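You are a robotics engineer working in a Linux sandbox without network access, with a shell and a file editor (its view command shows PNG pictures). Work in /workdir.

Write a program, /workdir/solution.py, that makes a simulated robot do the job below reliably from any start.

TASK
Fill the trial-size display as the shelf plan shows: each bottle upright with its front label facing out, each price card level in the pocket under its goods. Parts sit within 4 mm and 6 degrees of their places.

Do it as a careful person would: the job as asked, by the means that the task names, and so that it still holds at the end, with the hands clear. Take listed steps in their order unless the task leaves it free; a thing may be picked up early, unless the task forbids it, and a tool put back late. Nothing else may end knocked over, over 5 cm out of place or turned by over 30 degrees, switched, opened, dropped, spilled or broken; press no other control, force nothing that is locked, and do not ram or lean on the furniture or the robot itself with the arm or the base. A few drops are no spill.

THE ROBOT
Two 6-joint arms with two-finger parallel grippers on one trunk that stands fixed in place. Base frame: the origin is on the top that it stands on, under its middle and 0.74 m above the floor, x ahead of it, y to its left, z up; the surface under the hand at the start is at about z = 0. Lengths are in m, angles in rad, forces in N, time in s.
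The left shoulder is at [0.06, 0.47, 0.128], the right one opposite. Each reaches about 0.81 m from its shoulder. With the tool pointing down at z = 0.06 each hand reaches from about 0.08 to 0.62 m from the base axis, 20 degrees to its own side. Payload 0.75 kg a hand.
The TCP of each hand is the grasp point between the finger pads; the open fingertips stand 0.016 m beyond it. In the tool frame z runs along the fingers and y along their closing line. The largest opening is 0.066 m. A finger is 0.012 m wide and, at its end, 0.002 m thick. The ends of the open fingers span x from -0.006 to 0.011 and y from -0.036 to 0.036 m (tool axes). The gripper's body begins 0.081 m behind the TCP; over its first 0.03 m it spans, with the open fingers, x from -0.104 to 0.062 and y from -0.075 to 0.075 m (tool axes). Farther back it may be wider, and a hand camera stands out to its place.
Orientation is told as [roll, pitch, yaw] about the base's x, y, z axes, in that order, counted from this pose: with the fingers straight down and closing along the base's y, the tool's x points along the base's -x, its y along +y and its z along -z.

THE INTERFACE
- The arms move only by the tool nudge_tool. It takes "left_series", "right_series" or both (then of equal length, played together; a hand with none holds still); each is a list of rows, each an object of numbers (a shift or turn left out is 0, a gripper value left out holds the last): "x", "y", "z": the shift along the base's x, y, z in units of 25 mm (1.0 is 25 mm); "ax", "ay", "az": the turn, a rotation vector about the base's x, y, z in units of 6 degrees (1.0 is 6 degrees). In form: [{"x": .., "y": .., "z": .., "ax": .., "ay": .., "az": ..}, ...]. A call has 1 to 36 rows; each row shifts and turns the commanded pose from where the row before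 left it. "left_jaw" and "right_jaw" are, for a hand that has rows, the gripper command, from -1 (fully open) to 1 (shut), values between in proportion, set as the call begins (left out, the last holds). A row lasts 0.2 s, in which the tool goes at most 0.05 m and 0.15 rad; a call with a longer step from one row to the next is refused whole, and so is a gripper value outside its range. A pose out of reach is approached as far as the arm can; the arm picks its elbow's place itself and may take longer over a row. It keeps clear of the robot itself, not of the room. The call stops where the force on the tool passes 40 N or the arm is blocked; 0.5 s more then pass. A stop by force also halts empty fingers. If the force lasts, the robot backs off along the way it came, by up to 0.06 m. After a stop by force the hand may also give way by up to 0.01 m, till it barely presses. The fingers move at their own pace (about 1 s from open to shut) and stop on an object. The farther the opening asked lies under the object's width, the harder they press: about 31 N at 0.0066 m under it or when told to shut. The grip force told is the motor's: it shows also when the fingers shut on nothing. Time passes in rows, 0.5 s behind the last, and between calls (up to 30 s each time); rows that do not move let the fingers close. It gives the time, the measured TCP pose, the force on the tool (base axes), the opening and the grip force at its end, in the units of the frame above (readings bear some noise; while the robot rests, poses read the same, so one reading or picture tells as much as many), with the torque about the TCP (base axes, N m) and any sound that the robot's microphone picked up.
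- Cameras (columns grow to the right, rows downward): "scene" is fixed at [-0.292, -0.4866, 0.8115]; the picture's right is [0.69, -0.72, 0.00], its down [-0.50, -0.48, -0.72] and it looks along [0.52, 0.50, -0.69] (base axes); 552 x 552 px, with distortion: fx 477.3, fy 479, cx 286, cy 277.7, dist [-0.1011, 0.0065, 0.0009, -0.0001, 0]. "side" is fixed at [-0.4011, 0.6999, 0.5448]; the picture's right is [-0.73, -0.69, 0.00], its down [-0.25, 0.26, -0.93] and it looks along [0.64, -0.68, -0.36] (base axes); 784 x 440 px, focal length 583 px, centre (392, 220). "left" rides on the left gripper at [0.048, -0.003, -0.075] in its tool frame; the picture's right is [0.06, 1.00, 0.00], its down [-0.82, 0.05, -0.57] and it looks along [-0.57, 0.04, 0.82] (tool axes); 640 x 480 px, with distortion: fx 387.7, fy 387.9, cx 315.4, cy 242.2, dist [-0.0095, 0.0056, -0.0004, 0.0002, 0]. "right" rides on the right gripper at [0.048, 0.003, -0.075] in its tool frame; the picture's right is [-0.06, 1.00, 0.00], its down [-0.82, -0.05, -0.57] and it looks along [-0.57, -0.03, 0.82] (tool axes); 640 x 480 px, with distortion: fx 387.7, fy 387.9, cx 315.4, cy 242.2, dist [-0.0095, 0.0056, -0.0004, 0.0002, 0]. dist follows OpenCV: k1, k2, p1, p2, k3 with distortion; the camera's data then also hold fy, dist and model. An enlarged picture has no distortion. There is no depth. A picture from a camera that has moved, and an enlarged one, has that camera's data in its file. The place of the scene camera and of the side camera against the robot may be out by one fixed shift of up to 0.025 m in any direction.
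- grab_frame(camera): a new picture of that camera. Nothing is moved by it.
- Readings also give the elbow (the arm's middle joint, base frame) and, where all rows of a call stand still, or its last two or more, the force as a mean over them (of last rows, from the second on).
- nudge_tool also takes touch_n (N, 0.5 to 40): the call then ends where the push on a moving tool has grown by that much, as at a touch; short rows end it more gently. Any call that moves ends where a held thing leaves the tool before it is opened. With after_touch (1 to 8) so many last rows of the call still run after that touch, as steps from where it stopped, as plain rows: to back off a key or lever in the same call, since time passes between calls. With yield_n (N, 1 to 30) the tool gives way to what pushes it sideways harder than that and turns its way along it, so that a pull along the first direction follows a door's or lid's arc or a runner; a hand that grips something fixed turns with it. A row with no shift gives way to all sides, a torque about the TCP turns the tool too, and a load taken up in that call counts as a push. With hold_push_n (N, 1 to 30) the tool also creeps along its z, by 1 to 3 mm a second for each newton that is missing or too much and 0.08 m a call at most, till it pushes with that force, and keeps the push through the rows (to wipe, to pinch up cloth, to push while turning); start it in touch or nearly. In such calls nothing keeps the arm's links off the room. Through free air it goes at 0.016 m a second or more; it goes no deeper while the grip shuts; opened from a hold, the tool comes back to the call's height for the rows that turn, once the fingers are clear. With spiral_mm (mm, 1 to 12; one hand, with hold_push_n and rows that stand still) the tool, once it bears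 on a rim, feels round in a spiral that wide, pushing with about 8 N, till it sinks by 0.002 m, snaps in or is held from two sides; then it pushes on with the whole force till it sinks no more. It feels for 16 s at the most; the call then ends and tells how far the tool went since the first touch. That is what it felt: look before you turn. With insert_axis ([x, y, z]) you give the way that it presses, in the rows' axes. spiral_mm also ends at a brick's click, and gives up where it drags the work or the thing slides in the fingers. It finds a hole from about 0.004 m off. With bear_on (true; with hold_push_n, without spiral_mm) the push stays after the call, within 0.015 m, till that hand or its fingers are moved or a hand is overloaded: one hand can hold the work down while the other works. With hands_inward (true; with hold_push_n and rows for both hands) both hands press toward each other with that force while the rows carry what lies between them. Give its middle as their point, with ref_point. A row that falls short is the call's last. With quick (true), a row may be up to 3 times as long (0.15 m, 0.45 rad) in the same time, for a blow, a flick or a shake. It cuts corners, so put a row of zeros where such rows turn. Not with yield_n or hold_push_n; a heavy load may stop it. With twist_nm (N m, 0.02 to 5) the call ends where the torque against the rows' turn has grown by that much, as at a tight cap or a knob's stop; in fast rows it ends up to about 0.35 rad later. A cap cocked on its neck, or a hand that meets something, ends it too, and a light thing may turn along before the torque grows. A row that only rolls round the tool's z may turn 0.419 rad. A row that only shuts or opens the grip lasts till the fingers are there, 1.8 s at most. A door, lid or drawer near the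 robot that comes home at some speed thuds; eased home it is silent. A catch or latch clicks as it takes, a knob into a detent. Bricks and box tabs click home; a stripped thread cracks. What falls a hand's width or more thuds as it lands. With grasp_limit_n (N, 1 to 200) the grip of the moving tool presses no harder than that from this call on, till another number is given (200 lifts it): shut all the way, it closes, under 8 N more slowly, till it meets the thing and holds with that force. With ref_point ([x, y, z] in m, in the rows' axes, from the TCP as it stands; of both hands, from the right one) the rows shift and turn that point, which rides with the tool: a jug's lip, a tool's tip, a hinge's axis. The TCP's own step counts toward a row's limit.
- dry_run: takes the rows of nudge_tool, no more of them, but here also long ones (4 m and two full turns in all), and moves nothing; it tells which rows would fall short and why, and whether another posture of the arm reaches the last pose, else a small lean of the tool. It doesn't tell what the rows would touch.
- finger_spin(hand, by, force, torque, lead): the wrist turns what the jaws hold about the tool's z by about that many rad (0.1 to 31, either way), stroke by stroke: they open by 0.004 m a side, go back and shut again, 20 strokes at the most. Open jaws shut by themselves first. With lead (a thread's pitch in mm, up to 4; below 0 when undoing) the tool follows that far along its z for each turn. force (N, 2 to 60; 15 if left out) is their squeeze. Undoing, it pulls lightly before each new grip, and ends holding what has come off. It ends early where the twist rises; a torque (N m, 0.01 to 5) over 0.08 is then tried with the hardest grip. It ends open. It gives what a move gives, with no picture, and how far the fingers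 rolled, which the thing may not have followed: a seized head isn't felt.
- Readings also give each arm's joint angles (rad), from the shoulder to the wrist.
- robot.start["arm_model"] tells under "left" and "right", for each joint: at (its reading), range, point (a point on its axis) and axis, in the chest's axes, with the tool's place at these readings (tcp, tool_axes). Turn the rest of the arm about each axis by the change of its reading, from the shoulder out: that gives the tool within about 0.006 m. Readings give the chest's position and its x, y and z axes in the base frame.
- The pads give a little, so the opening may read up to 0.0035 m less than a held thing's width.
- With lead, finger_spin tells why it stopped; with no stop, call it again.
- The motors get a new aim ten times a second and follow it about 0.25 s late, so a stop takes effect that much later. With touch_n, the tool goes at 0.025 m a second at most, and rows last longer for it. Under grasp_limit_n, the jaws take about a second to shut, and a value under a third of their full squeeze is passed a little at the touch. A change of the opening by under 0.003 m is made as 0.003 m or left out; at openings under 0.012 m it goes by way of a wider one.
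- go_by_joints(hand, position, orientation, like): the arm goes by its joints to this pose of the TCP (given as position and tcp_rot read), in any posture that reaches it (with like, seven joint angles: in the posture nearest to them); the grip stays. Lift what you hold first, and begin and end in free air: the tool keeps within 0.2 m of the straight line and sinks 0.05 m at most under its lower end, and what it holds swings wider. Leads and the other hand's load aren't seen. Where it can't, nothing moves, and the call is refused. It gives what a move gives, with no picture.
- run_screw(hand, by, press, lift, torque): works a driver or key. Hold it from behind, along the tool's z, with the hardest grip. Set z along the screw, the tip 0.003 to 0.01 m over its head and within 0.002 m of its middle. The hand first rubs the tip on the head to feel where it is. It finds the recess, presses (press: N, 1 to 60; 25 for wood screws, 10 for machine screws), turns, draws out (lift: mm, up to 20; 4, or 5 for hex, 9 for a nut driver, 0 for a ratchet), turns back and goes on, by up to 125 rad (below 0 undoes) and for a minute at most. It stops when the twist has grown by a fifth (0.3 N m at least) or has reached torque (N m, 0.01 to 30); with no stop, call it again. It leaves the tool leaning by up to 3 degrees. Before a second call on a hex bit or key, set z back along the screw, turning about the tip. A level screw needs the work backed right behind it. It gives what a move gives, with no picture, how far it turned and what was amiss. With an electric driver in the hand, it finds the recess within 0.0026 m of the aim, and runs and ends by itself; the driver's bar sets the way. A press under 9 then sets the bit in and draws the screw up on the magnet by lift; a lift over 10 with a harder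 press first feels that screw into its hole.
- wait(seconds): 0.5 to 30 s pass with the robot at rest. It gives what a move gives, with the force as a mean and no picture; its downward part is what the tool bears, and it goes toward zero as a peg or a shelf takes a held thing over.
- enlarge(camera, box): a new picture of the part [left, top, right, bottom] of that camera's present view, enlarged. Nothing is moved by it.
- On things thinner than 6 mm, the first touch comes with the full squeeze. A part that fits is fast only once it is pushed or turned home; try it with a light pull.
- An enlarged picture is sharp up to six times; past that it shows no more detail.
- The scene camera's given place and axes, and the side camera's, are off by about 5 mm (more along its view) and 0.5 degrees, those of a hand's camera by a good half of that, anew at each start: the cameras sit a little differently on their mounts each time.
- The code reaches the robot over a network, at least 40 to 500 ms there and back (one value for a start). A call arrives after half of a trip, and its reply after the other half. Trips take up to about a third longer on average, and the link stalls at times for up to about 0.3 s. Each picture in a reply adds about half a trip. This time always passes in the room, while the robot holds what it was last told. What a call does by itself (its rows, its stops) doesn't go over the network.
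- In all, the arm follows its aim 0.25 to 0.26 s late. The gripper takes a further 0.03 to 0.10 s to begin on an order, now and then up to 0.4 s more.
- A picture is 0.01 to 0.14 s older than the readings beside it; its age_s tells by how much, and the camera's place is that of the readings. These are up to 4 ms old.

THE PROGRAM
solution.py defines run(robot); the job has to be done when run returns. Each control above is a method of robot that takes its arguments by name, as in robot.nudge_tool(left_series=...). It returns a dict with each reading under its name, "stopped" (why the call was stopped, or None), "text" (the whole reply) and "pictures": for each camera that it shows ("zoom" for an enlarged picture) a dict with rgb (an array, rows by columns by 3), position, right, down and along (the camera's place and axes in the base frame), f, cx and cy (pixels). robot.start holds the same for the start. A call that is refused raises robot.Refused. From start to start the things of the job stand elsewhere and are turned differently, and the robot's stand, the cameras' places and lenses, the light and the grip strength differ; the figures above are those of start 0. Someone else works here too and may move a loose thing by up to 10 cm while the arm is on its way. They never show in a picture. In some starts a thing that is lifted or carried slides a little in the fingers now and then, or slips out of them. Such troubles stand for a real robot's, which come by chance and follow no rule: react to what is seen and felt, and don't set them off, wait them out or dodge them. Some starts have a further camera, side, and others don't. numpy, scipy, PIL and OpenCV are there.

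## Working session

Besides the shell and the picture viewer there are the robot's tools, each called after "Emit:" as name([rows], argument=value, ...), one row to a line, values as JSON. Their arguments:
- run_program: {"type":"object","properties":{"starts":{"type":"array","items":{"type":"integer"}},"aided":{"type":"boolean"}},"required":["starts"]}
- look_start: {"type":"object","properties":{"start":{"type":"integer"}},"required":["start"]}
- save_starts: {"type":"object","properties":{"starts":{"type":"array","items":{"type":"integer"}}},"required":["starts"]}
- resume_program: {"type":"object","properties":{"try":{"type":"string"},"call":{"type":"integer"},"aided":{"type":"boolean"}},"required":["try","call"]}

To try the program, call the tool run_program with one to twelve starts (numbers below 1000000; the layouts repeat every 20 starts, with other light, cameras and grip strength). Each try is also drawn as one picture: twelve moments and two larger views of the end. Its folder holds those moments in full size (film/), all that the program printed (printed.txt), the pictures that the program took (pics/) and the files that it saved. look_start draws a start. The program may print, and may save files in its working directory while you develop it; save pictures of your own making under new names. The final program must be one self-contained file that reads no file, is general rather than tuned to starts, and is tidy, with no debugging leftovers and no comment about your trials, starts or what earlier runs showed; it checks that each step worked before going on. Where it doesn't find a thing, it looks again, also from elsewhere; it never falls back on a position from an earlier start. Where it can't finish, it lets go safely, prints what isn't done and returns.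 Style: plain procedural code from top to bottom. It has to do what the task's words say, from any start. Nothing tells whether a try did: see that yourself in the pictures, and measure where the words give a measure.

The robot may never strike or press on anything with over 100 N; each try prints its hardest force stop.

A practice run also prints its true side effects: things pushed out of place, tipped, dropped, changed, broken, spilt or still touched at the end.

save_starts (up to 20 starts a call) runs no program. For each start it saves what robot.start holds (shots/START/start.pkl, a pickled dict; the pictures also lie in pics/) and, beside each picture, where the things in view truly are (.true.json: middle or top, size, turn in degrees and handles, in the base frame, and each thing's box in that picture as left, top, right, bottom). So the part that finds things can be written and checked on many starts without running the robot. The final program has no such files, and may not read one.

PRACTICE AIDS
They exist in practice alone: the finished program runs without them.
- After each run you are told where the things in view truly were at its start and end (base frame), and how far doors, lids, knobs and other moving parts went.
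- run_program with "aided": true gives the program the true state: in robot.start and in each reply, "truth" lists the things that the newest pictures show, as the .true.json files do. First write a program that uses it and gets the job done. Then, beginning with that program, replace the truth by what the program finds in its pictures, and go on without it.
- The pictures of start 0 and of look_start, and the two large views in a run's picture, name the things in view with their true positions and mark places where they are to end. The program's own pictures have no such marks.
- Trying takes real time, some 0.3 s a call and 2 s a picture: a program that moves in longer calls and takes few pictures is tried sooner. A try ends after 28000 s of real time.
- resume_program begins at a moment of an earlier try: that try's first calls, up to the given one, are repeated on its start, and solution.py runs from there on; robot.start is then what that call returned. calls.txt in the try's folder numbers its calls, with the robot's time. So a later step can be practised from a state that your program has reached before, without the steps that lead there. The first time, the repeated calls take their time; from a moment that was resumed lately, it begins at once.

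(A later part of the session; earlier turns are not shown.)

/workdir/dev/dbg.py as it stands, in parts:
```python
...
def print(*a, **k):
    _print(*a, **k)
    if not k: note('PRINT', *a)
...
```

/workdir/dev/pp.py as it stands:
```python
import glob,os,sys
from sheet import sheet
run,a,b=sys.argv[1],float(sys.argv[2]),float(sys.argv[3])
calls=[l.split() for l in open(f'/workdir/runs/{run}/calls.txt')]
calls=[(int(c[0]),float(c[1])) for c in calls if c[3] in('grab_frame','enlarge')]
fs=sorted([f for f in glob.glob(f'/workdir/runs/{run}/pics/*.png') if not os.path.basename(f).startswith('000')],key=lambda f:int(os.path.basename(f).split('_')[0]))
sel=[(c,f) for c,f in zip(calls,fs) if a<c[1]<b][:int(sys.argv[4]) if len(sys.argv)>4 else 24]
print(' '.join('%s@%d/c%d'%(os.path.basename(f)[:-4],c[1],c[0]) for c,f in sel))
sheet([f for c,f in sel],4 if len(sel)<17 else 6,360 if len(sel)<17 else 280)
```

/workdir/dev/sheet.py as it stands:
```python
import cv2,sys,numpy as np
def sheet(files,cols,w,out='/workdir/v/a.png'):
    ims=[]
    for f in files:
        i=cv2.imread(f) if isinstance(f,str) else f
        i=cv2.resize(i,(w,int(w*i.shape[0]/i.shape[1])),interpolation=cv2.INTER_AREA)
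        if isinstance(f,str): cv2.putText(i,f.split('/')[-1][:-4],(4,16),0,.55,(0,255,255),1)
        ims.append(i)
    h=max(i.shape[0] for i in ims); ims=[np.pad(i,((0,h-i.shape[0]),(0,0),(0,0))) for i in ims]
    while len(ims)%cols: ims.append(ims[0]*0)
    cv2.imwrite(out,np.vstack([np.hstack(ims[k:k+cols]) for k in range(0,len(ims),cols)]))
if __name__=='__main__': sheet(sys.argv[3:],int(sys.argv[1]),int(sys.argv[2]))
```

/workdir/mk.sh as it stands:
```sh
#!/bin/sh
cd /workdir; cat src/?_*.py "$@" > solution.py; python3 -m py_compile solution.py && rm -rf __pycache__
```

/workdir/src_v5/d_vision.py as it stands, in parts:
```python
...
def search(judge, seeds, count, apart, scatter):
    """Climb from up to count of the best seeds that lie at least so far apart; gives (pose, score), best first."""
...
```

```bash
cd /workdir/dev && python3 pp.py 046_start298 105 420 36
```

```text
045_right@124/c32 051_left@158/c37 058_right@186/c42 064_left@213/c47 071_zoom@237/c52 077_left@262/c57 083_zoom@280/c62 093_left@305/c70 108_left@344/c83 110_right@346/c85 111_zoom@346/c86 119_left@360/c93 121_right@362/c95 122_zoom@362/c96 125_left@367/c99 127_right@369/c101 128_zoom@370/c102 137_left@387/c110 139_right@389/c112 140_zoom@390/c113 146_zoom@412/c118 148_right@414/c120 150_left@416/c122 151_side@416/c123
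```

View /workdir/v/a.png

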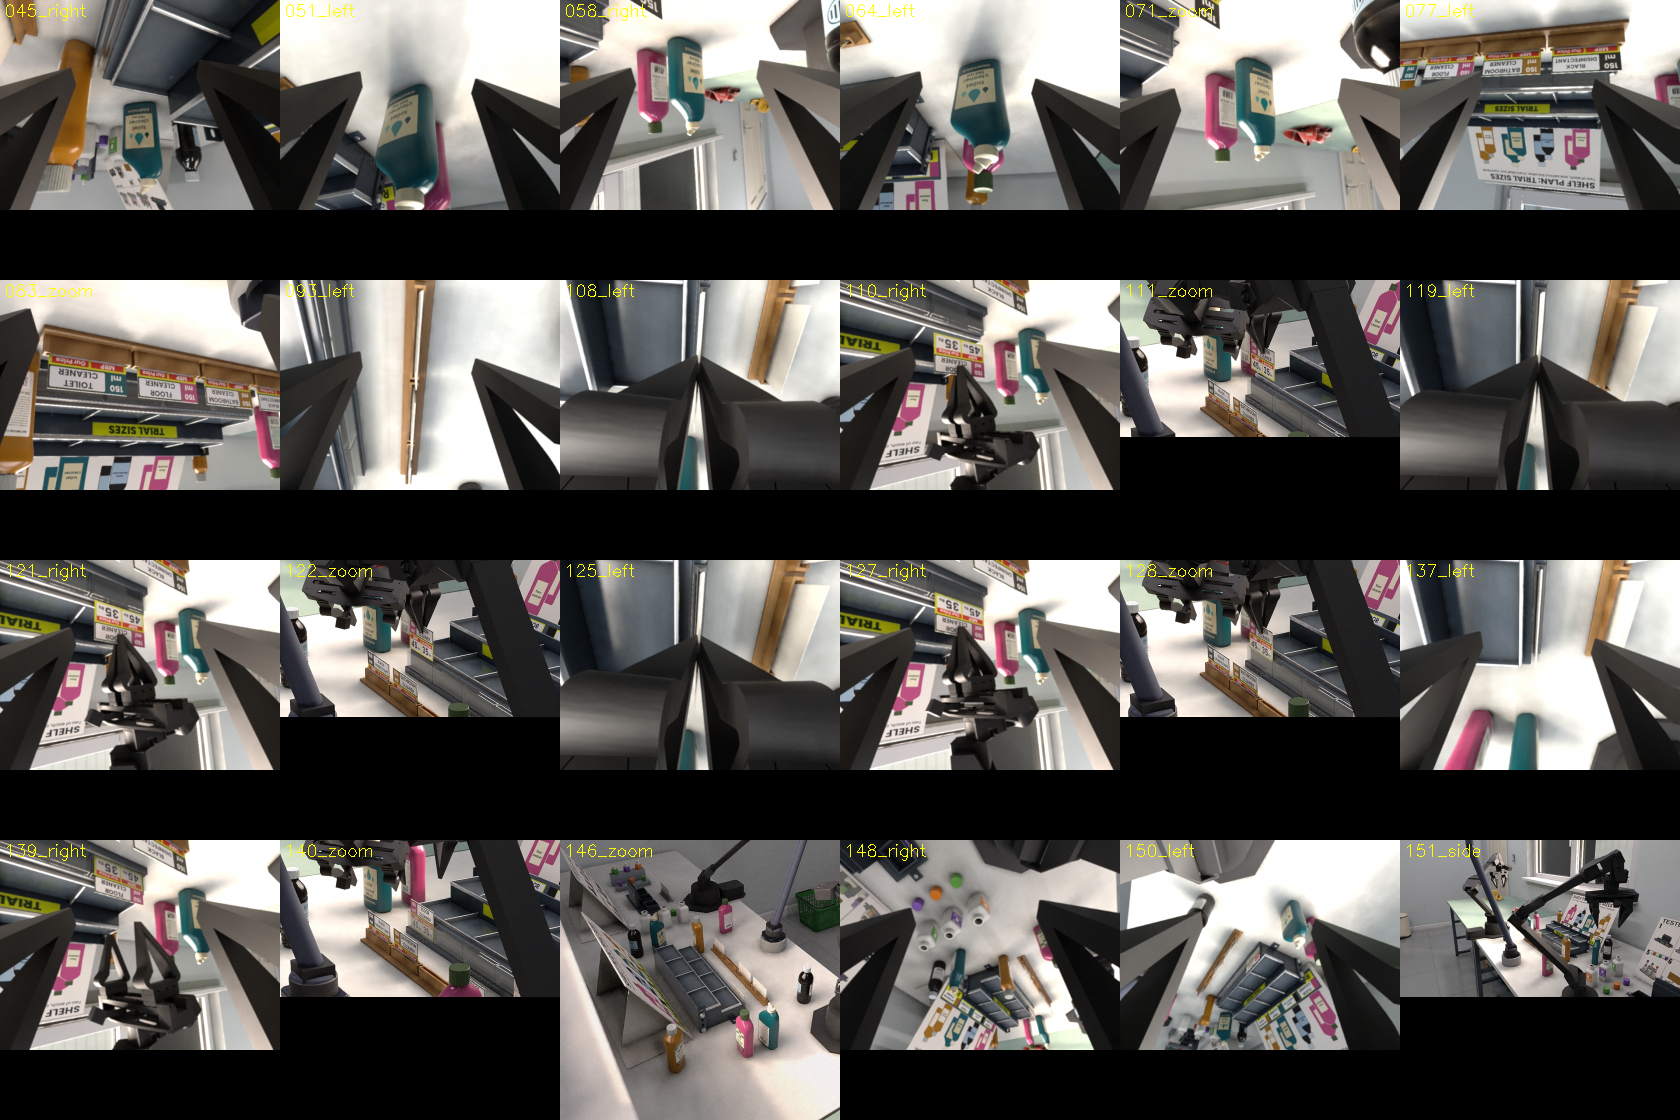

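```bash
cd /workdir && sed -n 215,392p src/g_parts.py; ./mk.sh dev/dbg.py
```

```text
    if found.score < PLAIN:
        rival = find_card(world, part, views) if is_card(part) else find_bottle(world, part, views, part.T[:3, 3])
        if rival.score > found.score + .05 and (rival.front > .3 or length(middle_of(rival) - middle_of(found)) > 8 * MM):
            found = rival
    return found


def look_from_above(world, arm, targets, radius, views):
    """Look closer, but keep high enough for a bottle whose place is not known."""
    park_both(world)
    world.no_go.append(UNKNOWN)
    attempt(look_closer, world, arm, targets, radius, views)
    park_both(world)
    world.no_go.pop()


def examine(world, part, views):
    """Look at the part, from close by if need be, until it is plain where it is and which way it faces."""
    views, seen = list(views), False
    for arm in 2 * sorted(world.arms, key=lambda arm: -arm.side * part.T[1, 3]):
        found = locate(world, part, views)
        if found.score > CONVINCING:
            part.T, seen = found.T, True
        if found.score > PLAIN and found.front > .4:
            break
        attempt(look_closer if seen or is_card(part) else look_from_above, world, arm, surface_of(part), .16, views)
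    return seen


def kinds_by_colour(world, patches, views):
    """Which kind of goods each of four patches (pose, spots) stands for by its colour; None if that isn't clear."""
    boxes = box_set(all_bottles(world) + [world.display])
    suits = np.array([[colour_score(Record(T=T, model=Record(spots=np.c_[rows[:, :6], [COLOURS.index(spec.colour)] * len(rows)])),
                                    views, boxes) for spec in BOTTLES.values()] for T, rows in patches])
    second, best = sorted(permutations(range(4)), key=lambda order: suits[range(4), order].sum())[-2:]
    clear = suits[range(4), best].sum() - suits[range(4), second].sum() > .4 and suits[range(4), best].min() > .1
    return [list(BOTTLES)[k] for k in best] if clear else None


def find_fixture(model, views, x, scatter):
    seeds = standing(x, np.arange(-.4, .45, .015), np.arange(-30, 31, 3) * DEG)
    return Record(model=model, T=search(colour_judge(model.spots, views), seeds, 3, .05, scatter)[0][0])


def new_part(kind, sort, T):
    model = bottle_model(BOTTLES[kind]) if sort == 'bottle' else card_model(BOTTLES[kind].colour)
    return Record(name=kind + ' ' + sort, kind=kind, sort=sort, model=model, T=T, failures=[])


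def lacking(world, kind, sort):
    return sum((part.kind, part.sort) == (kind, sort) for part in world.parts) < sum(row[0] == sort for row in ROWS)


def add_lacking(world, sort, find, views):
    """Search these pictures for the parts of this sort that are not yet known."""
    for kind in BOTTLES:
        while lacking(world, kind, sort) and (found := find(world, new_part(kind, sort, None), views)).score > CONVINCING:
            world.parts.append(new_part(kind, sort, found.T))


def find_bottles(world, views):
    """Search the whole top, with more and more pictures, until two bottles of each kind are known."""
    known = len(world.parts)
    for x in (.15, .45, .3, .2, .5, None):
        add_lacking(world, 'bottle', find_bottle, views)
        if x is None or not any(lacking(world, kind, 'bottle') for kind in BOTTLES):
            break
        for arm in world.arms:
            patch = grid([x - .07, x, x + .07], world.display.T[1, 3] + arm.side * np.arange(.2, .4, .06), [.06])
            look_from_above(world, arm, np.c_[patch, np.tile(UP, (len(patch), 1))], 1, views)
    for bottle in world.parts[known:]:
        examine(world, bottle, views)


def find_cards(world):
    """Look at the cards in the rail from close by, and tell them apart by their colour patches."""
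    slots = world.rail.T @ pose(world.rail.model.slots)
    cards = [Record(sort='card', model=card_model('goods'), T=T) for T in slots]
    views = []
    for order in (1, -1, 1):
        for arm, pair in zip(world.arms[::order], (cards[:2], cards[2:])):
            faces = np.vstack([surface_of(card) for card in pair])
            attempt(look_closer, world, arm, faces[faces[:, 2] > .03], .11, views)
        found = [refit_widely(world, card, views, card.T, at_rest(card, card.T)) for card in cards]
        kinds = kinds_by_colour(world, [(each.T, each.model.patch) for each in found], views)
        if kinds and min(map(quality, found)) > .3:
            break
    world.parts += [new_part(kind, 'card', each.T) for kind, each in zip(kinds or [], found) if quality(each) > .25]
    add_lacking(world, 'card', find_card, views)


def read_plan(world, views):
    """Find the shelf plan, and work out each part's place from the order of the bottles drawn on it."""
    for arm in world.arms + [None]:
        board = world.board = find_fixture(board_model(), views, np.arange(.3, .65, .015), spread(10, 0, 0, 3))
        world.fixtures = [world.display, board]
        kinds = kinds_by_colour(world, [(board.T, rows) for rows in board.model.drawings], views)
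        if kinds:
            break
        if not arm:
            raise Trouble('the shelf plan cannot be read')
        attempt(look_closer, world, arm, surface_of(board), .3, views)
    for kind, y in zip(kinds, (135, 45, -45, -135)):
        for row, (sort, x, z) in enumerate(ROWS):
            world.places.append(Record(sort=sort, kind=kind, row=row, T=world.display.T @ pose(np.array([x, y, z]) * MM),
                                       part=None, tries=0))


def find_things(world, views):
    read_plan(world, views)
    world.rail = find_fixture(rail_model(), views, np.arange(.05, .5, .008), spread(8, 0, 0, 1.5))
    fit([world.rail], views, [(world.rail, world.rail.T, spread(15, .5, .1, 2))], (8, 5, 3, 2, 1.3), [world.display])
    world.fixtures.append(world.rail)
    world.no_go = [Record(T=world.display.T, model=Record(boxes=np.array(NO_GO) * MM))]
    find_bottles(world, views)
    find_cards(world)
    sides = [part.T[1, 3] for part in world.parts]
    world.span = min(sides), max(sides)


def all_pictures(world):
    """Pictures of the whole top from every camera, with the arms out of the way."""
    park_both(world)
    retry_cameras(world)
    return [set_right(world, take(world, name, world.display.T[:3, 3], .45)) for name in usable_cameras(world)]


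def find_again(world, part, views):
    """Find a part that may have moved; one that cannot be found any more is struck off."""
    if not examine(world, part, views):
        world.parts = [other for other in world.parts if other is not part]
        if not is_card(part):
            find_bottles(world, all_pictures(world))


def miss(part, place):
    """How far the part is from the place, in shares of what is allowed; a card's lean, which its pocket limits, counts half."""
    middle = pose(part.model.middle[0])
    step = offset(part.T @ middle, place.T @ middle) * [1, 1, 1, 1, .5 if is_card(part) else 1, 1]
    return max(length(step[:3]) / (4 * MM), length(step[3:]) / (6 * DEG))


def check(world, parts, views, tolerance):
    """Find anew those of the parts that the pictures do not show as they were left."""
    for part in parts:
        found = refit(world, part, views, part.T, part.T, at_rest(part, part.T))
        if found.support[:, 0].sum() > 50 and (found.score < .4 or found.front < -.5 or miss(part, found) > tolerance):
            find_again(world, part, views)


def all_bottles(world):
    return [part for part in world.parts if not is_card(part)]


def loose_bottles(world):
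    return [part for part in all_bottles(world) if not among(part, [place.part for place in world.places])]


def watch(world, bottles):
    """See that these bottles still stand where they stood."""
    check(world, bottles, all_pictures(world), 3)


def inspect(world):
    """Look the filled display over from both sides."""
    views, faces = [], np.vstack([surface_of(part, 8) for part in world.parts])
    for arm in world.arms:
        attempt(look_closer, world, arm, faces[(faces[:, 1] - world.display.T[1, 3]) * arm.side > 0], .16, views)
    add_lacking(world, 'card', find_card, views)
    check(world, [part for part in world.parts if is_card(part)], views, .6)
    views += all_pictures(world)
    find_bottles(world, views)
    check(world, all_bottles(world), views, .6)
```

Emit:
run_program(starts=[289,293,295,297,298], aided=true)

```text
start 289: the program ran to its end; ended at 1700 s after 1011 calls; force stops 0; side effects: none; picture: runs/047_start289/film.png
truly, at the start (base frame, m): trial floor cleaner bottle middle [0.153, -0.223, 0.073], turned 18.0 degrees; trial floor cleaner bottle middle [0.372, 0.355, 0.073], turned 72.0 degrees; trial floor cleaner price card middle [0.202, 0.034, 0.031], turned -90.0 degrees; trial disinfectant bottle middle [0.214, 0.391, 0.066], turned 106.0 degrees; trial disinfectant bottle middle [0.499, -0.22, 0.066], turned -163.0 degrees; trial disinfectant price card middle [0.202, 0.218, 0.031], turned -90.0 degrees; trial toilet cleaner bottle middle [0.367, -0.165, 0.075], turned -86.0 degrees; trial toilet cleaner bottle middle [0.302, 0.413, 0.075], turned 80.0 degrees; trial toilet cleaner price card middle [0.202, -0.058, 0.031], turned -90.0 degrees; trial bathroom cleaner bottle middle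 [0.306, -0.199, 0.073], turned 114.0 degrees; trial bathroom cleaner bottle middle [0.529, 0.373, 0.073], turned -114.0 degrees; trial bathroom cleaner price card middle [0.202, 0.126, 0.031], turned -90.0 degrees; shelf plan middle [0.56, 0.082, 0.133], turned -97.0 degrees; lavender tester bottle middle [0.3, -0.355, 0.046], turned -78.0 degrees; sandal tester bottle middle [0.22, -0.355, 0.046], turned -82.0 degrees; lime tester bottle middle [0.38, -0.355, 0.046], turned -110.0 degrees
truly, at the end (base frame, m): trial floor cleaner bottle middle [0.329, 0.215, 0.115], turned -90.0 degrees; trial floor cleaner bottle middle [0.397, 0.214, 0.145], turned -91.0 degrees; trial floor cleaner price card middle [0.281, 0.215, 0.038], turned -90.0 degrees; trial disinfectant bottle middle [0.397, 0.125, 0.138], turned -90.0 degrees; trial disinfectant bottle middle [0.328, 0.125, 0.108], turned -91.0 degrees; trial disinfectant price card middle [0.28, 0.124, 0.038], turned -90.0 degrees; trial toilet cleaner bottle middle [0.33, 0.036, 0.117], turned -90.0 degrees; trial toilet cleaner bottle middle [0.397, 0.035, 0.147], turned -90.0 degrees; trial toilet cleaner price card middle [0.28, 0.036, 0.038], turned -90.0 degrees; trial bathroom cleaner bottle middle [0.398, -0.054, 0.145], turned -90.0 degrees; trial bathroom cleaner bottle middle [0.33, -0.056, 0.115], turned -90.0 degrees; trial bathroom cleaner price card middle [0.28, -0.055, 0.038], turned -90.0 degrees; tester card middle [0.201, -0.61, 0.033], turned -90.0 degrees; sandal tester bottle middle [0.22, -0.355, 0.046], turned -82.0 degrees; green spray cap middle [0.235, -0.43, 0.013], turned -90.0 degrees; orange spray cap middle [0.295, -0.43, 0.013], turned -90.0 degrees
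mem 356 cpu 170 pics 355 calls 1011 time 1699.3

start 293: the program ran to its end; ended at 2464 s after 1215 calls; force stops 0; side effects: none; picture: runs/047_start293/film.png
truly, at the start (base frame, m): trial floor cleaner bottle middle [0.123, -0.158, 0.073], turned -16.0 degrees; trial floor cleaner bottle middle [0.4, 0.349, 0.073], turned 68.0 degrees; trial floor cleaner price card middle [0.202, 0.034, 0.031], turned -90.0 degrees; trial disinfectant bottle middle [0.124, 0.305, 0.066], turned 6.0 degrees; trial disinfectant bottle middle [0.467, -0.197, 0.066], turned 180.0 degrees; trial disinfectant price card middle [0.202, 0.218, 0.031], turned -90.0 degrees; trial toilet cleaner bottle middle [0.375, -0.19, 0.075], turned 131.0 degrees; trial toilet cleaner bottle middle [0.288, 0.355, 0.075], turned 76.0 degrees; trial toilet cleaner price card middle [0.202, -0.058, 0.031], turned -90.0 degrees; trial bathroom cleaner bottle middle [0.278, -0.209, 0.073], turned 63.0 degrees; trial bathroom cleaner bottle middle [0.547, 0.357, 0.073], turned -138.0 degrees; trial bathroom cleaner price card middle [0.202, 0.126, 0.031], turned -90.0 degrees; lavender tester bottle middle [0.3, -0.355, 0.046], turned -78.0 degrees; lime tester bottle middle [0.38, -0.355, 0.046], turned -110.0 degrees; sandal tester bottle middle [0.22, -0.355, 0.046], turned -82.0 degrees; shelf plan middle [0.603, 0.08, 0.133], turned -90.0 degrees
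truly, at the end (base frame, m): trial floor cleaner bottle middle [0.33, 0.214, 0.115], turned -90.0 degrees; trial floor cleaner bottle middle [0.397, 0.214, 0.145], turned -90.0 degrees; trial floor cleaner price card middle [0.28, 0.214, 0.038], turned -90.0 degrees; trial disinfectant bottle middle [0.398, 0.124, 0.138], turned -90.0 degrees; trial disinfectant bottle middle [0.328, 0.123, 0.108], turned -90.0 degrees; trial disinfectant price card middle [0.28, 0.125, 0.038], turned -90.0 degrees; trial toilet cleaner bottle middle [0.33, 0.035, 0.117], turned -89.0 degrees; trial toilet cleaner bottle middle [0.397, 0.035, 0.147], turned -90.0 degrees; trial toilet cleaner price card middle [0.281, 0.035, 0.038], turned -90.0 degrees; trial bathroom cleaner bottle middle [0.398, -0.054, 0.145], turned -90.0 degrees; trial bathroom cleaner bottle middle [0.33, -0.056, 0.115], turned -89.0 degrees; trial bathroom cleaner price card middle [0.281, -0.055, 0.038], turned -90.0 degrees; tester card middle [0.201, -0.61, 0.033], turned -90.0 degrees; sandal tester bottle middle [0.22, -0.355, 0.046], turned -82.0 degrees; green spray cap middle [0.235, -0.43, 0.013], turned -90.0 degrees; orange spray cap middle [0.295, -0.43, 0.013], turned -90.0 degrees
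pick: the disinfectant card is not to be seen where it was
Recovering from a mishap with the disinfectant card.
mem 367 cpu 193 pics 398 calls 1215 time 2463.3

start 295: the program ran to its end; ended at 1966 s after 1077 calls; force stops 0; side effects: none; picture: runs/047_start295/film.png
truly, at the start (base frame, m): trial floor cleaner bottle middle [0.227, -0.185, 0.073], turned -62.0 degrees; trial floor cleaner bottle middle [0.389, 0.366, 0.073], turned 69.0 degrees; trial floor cleaner price card middle [0.202, 0.034, 0.031], turned -90.0 degrees; trial disinfectant bottle middle [0.31, 0.423, 0.066], turned -172.0 degrees; trial disinfectant bottle middle [0.509, -0.224, 0.066], turned 106.0 degrees; trial disinfectant price card middle [0.202, 0.218, 0.031], turned -90.0 degrees; trial toilet cleaner bottle middle [0.375, -0.228, 0.075], turned -120.0 degrees; trial toilet cleaner bottle middle [0.3, 0.342, 0.075], turned -55.0 degrees; trial toilet cleaner price card middle [0.202, -0.058, 0.031], turned -90.0 degrees; trial bathroom cleaner bottle middle [0.295, -0.228, 0.073], turned 94.0 degrees; trial bathroom cleaner bottle middle [0.477, 0.372, 0.073], turned -152.0 degrees; trial bathroom cleaner price card middle [0.202, 0.126, 0.031], turned -90.0 degrees; shelf plan middle [0.584, 0.091, 0.133], turned -89.0 degrees; lavender tester bottle middle [0.3, -0.355, 0.046], turned -78.0 degrees; lime tester bottle middle [0.38, -0.355, 0.046], turned -110.0 degrees; sandal tester bottle middle [0.22, -0.355, 0.046], turned -82.0 degrees
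truly, at the end (base frame, m): trial floor cleaner bottle middle [0.33, 0.215, 0.115], turned -90.0 degrees; trial floor cleaner bottle middle [0.397, 0.214, 0.145], turned -91.0 degrees; trial floor cleaner price card middle [0.28, 0.216, 0.038], turned -90.0 degrees; trial disinfectant bottle middle [0.398, 0.126, 0.138], turned -91.0 degrees; trial disinfectant bottle middle [0.329, 0.125, 0.108], turned -91.0 degrees; trial disinfectant price card middle [0.281, 0.125, 0.038], turned -90.0 degrees; trial toilet cleaner bottle middle [0.33, 0.035, 0.117], turned -90.0 degrees; trial toilet cleaner bottle middle [0.397, 0.035, 0.147], turned -90.0 degrees; trial toilet cleaner price card middle [0.281, 0.036, 0.038], turned -90.0 degrees; trial bathroom cleaner bottle middle [0.397, -0.053, 0.145], turned -90.0 degrees; trial bathroom cleaner bottle middle [0.329, -0.055, 0.115], turned -90.0 degrees; trial bathroom cleaner price card middle [0.281, -0.056, 0.038], turned -90.0 degrees; tester card middle [0.201, -0.61, 0.033], turned -90.0 degrees; sandal tester bottle middle [0.22, -0.355, 0.046], turned -82.0 degrees; green spray cap middle [0.235, -0.43, 0.013], turned -90.0 degrees; orange spray cap middle [0.295, -0.43, 0.013], turned -90.0 degrees
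mem 359 cpu 170 pics 366 calls 1077 time 1964.9

start 297: the program ran to its end; ended at 1985 s after 1004 calls; force stops 0; side effects: none; picture: runs/047_start297/film.png
truly, at the start (base frame, m): trial floor cleaner bottle middle [0.145, -0.008, 0.073], turned -59.0 degrees; trial floor cleaner bottle middle [0.389, 0.417, 0.073], turned -126.0 degrees; trial floor cleaner price card middle [0.202, 0.134, 0.031], turned -90.0 degrees; trial disinfectant bottle middle [0.23, 0.439, 0.023], turned 151.0 degrees; trial disinfectant bottle middle [0.541, -0.087, 0.066], turned 97.0 degrees; trial disinfectant price card middle [0.202, 0.318, 0.031], turned -90.0 degrees; trial toilet cleaner bottle middle [0.37, -0.131, 0.075], turned -106.0 degrees; trial toilet cleaner bottle middle [0.307, 0.452, 0.075], turned 100.0 degrees; trial toilet cleaner price card middle [0.202, 0.042, 0.031], turned -90.0 degrees; trial bathroom cleaner bottle middle [0.278, -0.041, 0.073], turned 103.0 degrees; trial bathroom cleaner bottle middle [0.499, 0.476, 0.073], turned -136.0 degrees; trial bathroom cleaner price card middle [0.202, 0.226, 0.031], turned -90.0 degrees; lavender tester bottle middle [0.3, -0.255, 0.046], turned -78.0 degrees; sandal tester bottle middle [0.22, -0.255, 0.046], turned -82.0 degrees; lime tester bottle middle [0.38, -0.255, 0.046], turned -110.0 degrees; shelf plan middle [0.56, 0.184, 0.133], turned -95.0 degrees
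truly, at the end (base frame, m): trial floor cleaner bottle middle [0.398, 0.314, 0.145], turned -90.0 degrees; trial floor cleaner bottle middle [0.329, 0.315, 0.115], turned -90.0 degrees; trial floor cleaner price card middle [0.281, 0.315, 0.038], turned -90.0 degrees; trial disinfectant bottle middle [0.397, 0.224, 0.138], turned -90.0 degrees; trial disinfectant bottle middle [0.328, 0.224, 0.108], turned -90.0 degrees; trial disinfectant price card middle [0.281, 0.224, 0.038], turned -90.0 degrees; trial toilet cleaner bottle middle [0.329, 0.135, 0.117], turned -91.0 degrees; trial toilet cleaner bottle middle [0.397, 0.135, 0.147], turned -90.0 degrees; trial toilet cleaner price card middle [0.28, 0.135, 0.038], turned -90.0 degrees; trial bathroom cleaner bottle middle [0.329, 0.045, 0.115], turned -90.0 degrees; trial bathroom cleaner bottle middle [0.396, 0.045, 0.145], turned -89.0 degrees; trial bathroom cleaner price card middle [0.28, 0.045, 0.038], turned -90.0 degrees; tester card middle [0.201, -0.51, 0.033], turned -90.0 degrees; green spray cap middle [0.235, -0.33, 0.013], turned -90.0 degrees; green scent cartridge middle [0.24, -0.7, 0.026], turned -90.0 degrees; sandal tester bottle middle [0.22, -0.255, 0.046], turned -82.0 degrees
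pick: the floor cleaner card is not to be seen where it was
Recovering from a mishap with the floor cleaner card.
pick: the bathroom cleaner card is not to be seen where it was
Recovering from a mishap with the bathroom cleaner card.
mem 352 cpu 203 pics 346 calls 1004 time 1984.5

start 298: the program ran to its end; ended at 2454 s after 1143 calls; force stops 0; side effects: none; picture: runs/047_start298/film.png
truly, at the start (base frame, m): trial floor cleaner bottle middle [0.103, -0.191, 0.073], turned 10.0 degrees; trial floor cleaner bottle middle [0.357, 0.388, 0.073], turned 90.0 degrees; trial floor cleaner price card middle [0.202, 0.034, 0.031], turned -90.0 degrees; trial disinfectant bottle middle [0.09, 0.305, 0.066], turned 48.0 degrees; trial disinfectant bottle middle [0.468, -0.21, 0.066], turned 122.0 degrees; trial disinfectant price card middle [0.202, 0.218, 0.031], turned -90.0 degrees; trial toilet cleaner bottle middle [0.379, -0.216, 0.075], turned -146.0 degrees; trial toilet cleaner bottle middle [0.286, 0.396, 0.075], turned -83.0 degrees; trial toilet cleaner price card middle [0.202, -0.058, 0.031], turned -90.0 degrees; trial bathroom cleaner bottle middle [0.258, -0.12, 0.073], turned 84.0 degrees; trial bathroom cleaner bottle middle [0.537, 0.341, 0.073], turned -146.0 degrees; trial bathroom cleaner price card middle [0.202, 0.126, 0.031], turned -90.0 degrees; shelf plan middle [0.564, 0.071, 0.133], turned -88.0 degrees; lavender tester bottle middle [0.3, -0.355, 0.046], turned -78.0 degrees; lime tester bottle middle [0.38, -0.355, 0.046], turned -110.0 degrees; sandal tester bottle middle [0.22, -0.355, 0.046], turned -82.0 degrees
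truly, at the end (base frame, m): trial floor cleaner bottle middle [0.329, 0.214, 0.115], turned -90.0 degrees; trial floor cleaner bottle middle [0.396, 0.215, 0.145], turned -90.0 degrees; trial floor cleaner price card middle [0.281, 0.216, 0.038], turned -90.0 degrees; trial disinfectant bottle middle [0.398, 0.126, 0.138], turned -90.0 degrees; trial disinfectant bottle middle [0.33, 0.125, 0.108], turned -91.0 degrees; trial disinfectant price card middle [0.28, 0.125, 0.038], turned -90.0 degrees; trial toilet cleaner bottle middle [0.33, 0.035, 0.117], turned -90.0 degrees; trial toilet cleaner bottle middle [0.396, 0.034, 0.147], turned -91.0 degrees; trial toilet cleaner price card middle [0.28, 0.034, 0.038], turned -90.0 degrees; trial bathroom cleaner bottle middle [0.397, -0.055, 0.145], turned -91.0 degrees; trial bathroom cleaner bottle middle [0.328, -0.054, 0.115], turned -90.0 degrees; trial bathroom cleaner price card middle [0.28, -0.054, 0.038], turned -90.0 degrees; tester card middle [0.201, -0.61, 0.033], turned -90.0 degrees; sandal tester bottle middle [0.22, -0.355, 0.046], turned -82.0 degrees; green spray cap middle [0.235, -0.43, 0.013], turned -90.0 degrees; orange spray cap middle [0.295, -0.43, 0.013], turned -90.0 degrees
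pick: the disinfectant card is not to be seen where it was
Recovering from a mishap with the disinfectant card.
pick: the bathroom cleaner card is not to be seen where it was
Recovering from a mishap with the bathroom cleaner card.
mem 376 cpu 254 pics 380 calls 1143 time 2452.6
```

```bash
cd /workdir && ./mk.sh; for s in 293 297 298; do echo == $s; grep -A1 -B2 "not to be seen" runs/047_start$s/log.txt | grep -E "locate|PRINT pick" | sed 's/ sd \[[^]]*\]//; s/cleaner //; s/  */ /g' | cut -c1-230; done
python3 - <<'E'
import glob,re,numpy as np
# card locate right after a CARRY: scores, number of views, errors
rows=[]
for f in sorted(glob.glob('runs/0[2-4]*/log.txt')):
    if int(f[5:8])<26: continue
    L=open(f).read().split('\n'); pend=False
    for l in L:
        if 'CARRY' in l and ' card ' in l: pend=True
        elif pend and 'locate' in l:
            pend=False
            m=re.search(r'im(\d+)-(\d+) score ([\d.]+)',l); e=re.search(r'err \[([^\]]*)\]',l); mv=re.search(r'moved \[([^\]]*)\]',l)
            if m: rows.append((int(m[2])-int(m[1])+1,float(m[3]),np.array(e[1].split(),float) if e else np.full(3,np.nan),np.array(mv[1].split(),float),f[5:17],l.split()[0]))
for n in (1,2,3,4):
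    r=[x for x in rows if x[0]==n]
    if r: print(n,len(r),np.percentile([x[1] for x in r],[0,2,10,50,90]).round(2),'moved',np.percentile(np.abs([x[3][:3] for x in r]),[50,95,100],axis=0).round(1).tolist())
for x in sorted(rows,key=lambda x:x[1])[:16]: print(x)
E
```

```text
== 293
166 locate disinfectant card im13-13 score 0.46 q 0.44 col 0.00 front 1.0 at [207.3 226.5 3.3] -0 tilt 0 | err [-0.8 -0.1 -1.2] yaw -0 truetilt 2 moved [-1. 0. 0.1 -0. -0.4 0.2] le27/52
166 PRINT pick: the disinfectant card is not to be seen where it was
== 297
132 locate floor card im11-11 score 0.45 q 0.43 col 0.00 front 1.0 at [194.4 125.3 3. ] 0 tilt 1 | err [ 0.7 -0.1 -1.5] yaw 0 truetilt 2 moved [0.1 0. 0.2 0. 0. 0.4] le24/48
132 PRINT pick: the floor card is not to be seen where it was
818 locate bathroom card im129-129 score 0.48 q 0.45 col 0.00 front 1.0 at [194.5 217.5 3.1] -0 tilt 1 | err [ 0.4 0. -1.4] yaw 0 truetilt 2 moved [-0.2 -0. 0.2 0. -0.1 0.3] le27/50
818 PRINT pick: the bathroom card is not to be seen where it was
== 298
430 locate disinfectant card im33-33 score 0.25 q 0.23 col 0.00 front 1.0 at [200. 214.5 3.7] -1 tilt 1 | err [-0. 0.1 -0.8] yaw -0 truetilt 2 moved [-1. 0. 0.2 -0. -0.4 0.1] le14/52
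430 PRINT pick: the disinfectant card is not to be seen where it was
792 locate bathroom card im82-82 score 0.47 q 0.45 col 0.00 front 1.0 at [199.3 122.8 3.6] -0 tilt 1 | err [-0.1 0.2 -0.9] yaw 0 truetilt 2 moved [-0.5 0. 0.2 -0. -0.2 0.2] le27/52
792 PRINT pick: the bathroom card is not to be seen where it was
1 76 [0.25 0.44 0.5  0.7  0.83] moved [[0.4, 0.0, 0.1], [1.6, 0.0, 0.2], [80.6, 45.5, 1.1]]
2 191 [0.48 0.53 0.61 0.7  0.83] moved [[0.7, 0.3, 0.4], [3.0, 1.4, 2.2], [7.0, 4.2, 3.6]]
3 27 [0.6  0.62 0.66 0.82 0.87] moved [[0.8, 0.5, 0.4], [2.4, 1.5, 1.1], [2.8, 6.0, 4.7]]
(1, 0.25, array([-0. ,  0.1, -0.8]), array([-1. ,  0. ,  0.2, -0. , -0.4,  0.1]), '047_start298', '430')
(1, 0.44, array([ 75.4, -44.1,   0.2]), array([ 80.6, -45.5,   1.1,  -2.7, -10.5,  -0.7]), '027_start175', '224')
(1, 0.45, array([ 0.7, -0.1, -1.5]), array([0.1, 0. , 0.2, 0. , 0. , 0.4]), '047_start297', '132')
(1, 0.46, array([-0.8, -0.1, -1.2]), array([-1. ,  0. ,  0.1, -0. , -0.4,  0.2]), '047_start293', '166')
(1, 0.47, array([-0.1,  0.2, -0.9]), array([-0.5,  0. ,  0.2, -0. , -0.2,  0.2]), '047_start298', '792')
(2, 0.48, array([-1.2, -0.2, -3.3]), array([-1.1, -0.8, -2.6, -2.3,  0.7,  0.9]), '026_start189', '164')
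(1, 0.48, array([ 0.4,  0. , -1.4]), array([-0.2, -0. ,  0.2,  0. , -0.1,  0.3]), '047_start297', '818')
(2, 0.49, array([-1. ,  0.8, -0.9]), array([-0.5,  0.2,  0. , -1.6, -0.8,  0.4]), '032_start133', '158')
(2, 0.5, array([ 0.2, -0.6,  0. ]), array([ 0.6, -0.7,  0.9, -0.5, -0.6,  0.5]), '026_start169', '319')
(1, 0.5, array([-0.5,  0.5, -0.5]), array([-1.1, -0. ,  0.1,  0.1, -0.4,  0.7]), '041_start253', '133')
(1, 0.5, array([-0.4, -0.1,  0. ]), array([ 1.2, -0. ,  0.1,  0. ,  0.5,  0.8]), '047_start297', '202')
(1, 0.5, array([-0.5,  0.2, -0.8]), array([-0.5,  0. ,  0.1,  0. , -0.2,  0.4]), '047_start297', '324')
(2, 0.51, array([ 0.2, -0.5, -0.1]), array([ 0.9, -0.5,  0.8, -0.6, -0.3, -0.2]), '026_start169', '404')
(1, 0.53, array([-0.8,  0.1, -1.1]), array([-1.4, -0. ,  0.1,  0. , -0.5,  0.4]), '027_start163', '254')
(2, 0.53, array([ 0.6,  0.4, -1.5]), array([ 1. , -0.2, -0.4, -0.4, -1.3,  0.7]), '032_start120', '166')
(1, 0.53, array([-0.3, -0.1, -0.5]), array([ 0.5, -0. ,  0.1, -0. ,  0.2, -0.3]), '047_start293', '273')
```

```bash
cd /workdir && python3 - <<'E'
import re
for s in (295,289):
    calls=[l.split() for l in open(f'runs/046_start{s}/calls.txt')]
    seq=''.join({'n':'n','w':'','g':'p','e':'p'}[c[3][0]] or '.' for c in calls)
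    out=[]
    for m in re.finditer(r'(n+)([.p]+)',seq):
        out.append('%d:%dn%dp'%(float(calls[m.start(2)][1]),len(m[1]),m[2].count('p')))
    print(s,' '.join(out))
E
```

```text
295 12:2n4p 24:1n1p 31:1n1p 42:2n1p 48:1n1p 94:3n1p 106:1n1p 115:1n1p 131:3n1p 158:6n2p 193:11n2p 205:4n3p 211:1n3p 229:6n3p 250:4n4p 268:4n2p 303:11n4p 320:6n4p 337:6n4p 343:1n4p 362:6n4p 382:3n4p 401:4n2p 445:15n4p 454:2n4p 461:1n4p 480:6n4p 499:3n4p 512:3n3p 551:10n3p 567:6n3p 577:3n3p 584:1n3p 596:4n3p 602:1n3p 620:7n3p 627:1n3p 639:4n3p 658:3n4p 678:5n2p 714:11n2p 722:2n2p 728:1n2p 746:6n3p 768:4n4p 781:3n4p 832:14n4p 849:6n4p 866:6n4p 874:2n4p 880:1n4p 893:4n4p 913:3n4p 930:3n4p 970:10n3p 991:6n3p 1008:5n3p 1018:1n3p 1035:5n3p 1045:1n3p 1067:7n3p 1084:5n3p 1097:3n3p 1106:1n3p 1122:4n3p 1132:1n3p 1148:4n3p 1169:2n4p 1186:3n4p 1235:13n4p 1252:6n4p 1259:1n4p 1272:4n4p 1292:3n4p 1310:3n2p 1361:17n4p 1376:5n4p 1384:2n4p 1391:1n4p 1399:2n4p 1406:1n4p 1421:5n4p 1428:1n4p 1447:7n4p 1453:1n4p 1460:1n4p 1479:7n4p 1485:1n4p 1500:5n4p 1507:1n4p 1521:5n4p 1528:1n4p 1560:7n4p 1567:1n4p 1573:1n4p 1584:3n4p 1590:1n4p 1603:4n4p 1624:3n8p 1647:3n3p 1682:12n4p 1700:6n4p 1713:4n4p 1723:1n4p 1738:3n4p 1774:10n4p 1791:6n4p 1807:6n4p 1814:1n4p 1827:4n4p 1849:4n4p 1863:3n3p 1911:15n3p 1923:4n3p 1939:6n3p 1949:3n3p 1956:1n3p 1968:4n3p 1990:4n4p 2007:4n2p 2050:13n3p 2065:5n3p 2075:1n3p 2097:7n3p 2103:1n3p 2112:1n3p 2134:7n3p 2140:1n3p 2156:4n4p 2185:5n4p 2195:1n1p 2213:3n1p 2224:2n4p
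289 10:2n4p 22:1n1p 28:1n1p 38:2n1p 45:1n1p 86:2n1p 109:3n1p 130:3n1p 146:3n1p 169:6n2p 203:11n2p 218:6n2p 223:1n2p 239:6n2p 258:4n4p 274:4n2p 309:12n2p 315:2n2p 321:1n2p 337:6n2p 357:4n4p 372:3n2p 402:10n3p 417:6n3p 422:1n3p 439:6n3p 457:3n4p 476:5n2p 522:17n3p 539:7n3p 544:1n3p 561:6n3p 581:4n4p 597:3n4p 638:11n4p 653:6n4p 659:1n4p 670:4n4p 690:3n4p 709:4n4p 754:12n4p 767:5n4p 773:1n4p 786:5n4p 791:1n4p 803:4n4p 821:3n4p 839:4n4p 888:15n4p 909:8n4p 924:6n4p 929:1n4p 958:6n8p 978:3n4p 1021:12n4p 1038:7n4p 1049:4n4p 1055:1n4p 1066:4n4p 1087:3n4p 1104:3n3p 1140:13n3p 1151:4n3p 1161:4n3p 1169:1n4p 1183:3n2p 1221:13n4p 1235:5n4p 1241:1n4p 1254:5n4p 1260:1n4p 1271:4n4p 1288:3n4p 1301:3n4p 1343:15n4p 1355:4n4p 1360:1n4p 1377:7n4p 1383:1n4p 1400:7n4p 1415:6n4p 1430:6n4p 1437:2n4p 1443:1n4p 1454:4n4p 1474:4n4p 1489:4n3p 1542:19n4p 1558:6n4p 1573:6n4p 1578:1n4p 1589:4n4p 1609:4n4p 1628:5n4p 1675:16n4p 1683:2n4p 1688:1n3p 1699:4n3p 1717:3n4p 1729:2n1p 1749:4n1p 1759:2n4p
```

```bash
cd /workdir/dev && python3 - <<'E'
import glob,os
from sheet import sheet
def sel(run,a,b):
    calls=[l.split() for l in open(f'/workdir/runs/{run}/calls.txt')]
    calls=[(int(c[0]),float(c[1])) for c in calls if c[3] in('grab_frame','enlarge')]
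    fs=sorted([f for f in glob.glob(f'/workdir/runs/{run}/pics/*.png') if not os.path.basename(f).startswith('000')],key=lambda f:int(os.path.basename(f).split('_')[0]))
    return [(c,f) for c,f in zip(calls,fs) if a<c[1]<b]
s=sel('046_start295',1395,1402+1)+sel('046_start295',1405,1411)+sel('046_start295',1505,1511)+sel('046_start295',1589,1595)
print([(c,os.path.basename(f)) for c,f in s])
sheet([f for c,f in s],4,400)
E
```

```text
[((739, 1400.1), '793_left.png'), ((740, 1400.4), '794_zoom.png'), ((742, 1401.9), '796_right.png'), ((743, 1402.2), '797_zoom.png'), ((746, 1406.7), '800_left.png'), ((747, 1407.0), '801_zoom.png'), ((749, 1408.5), '803_right.png'), ((750, 1408.8), '804_zoom.png'), ((829, 1507.3), '884_left.png'), ((830, 1507.6), '885_zoom.png'), ((832, 1509.0), '887_right.png'), ((833, 1509.3), '888_zoom.png'), ((890, 1591.0), '946_left.png'), ((891, 1591.3), '947_zoom.png'), ((893, 1592.8), '949_right.png'), ((894, 1593.1), '950_zoom.png')]
```

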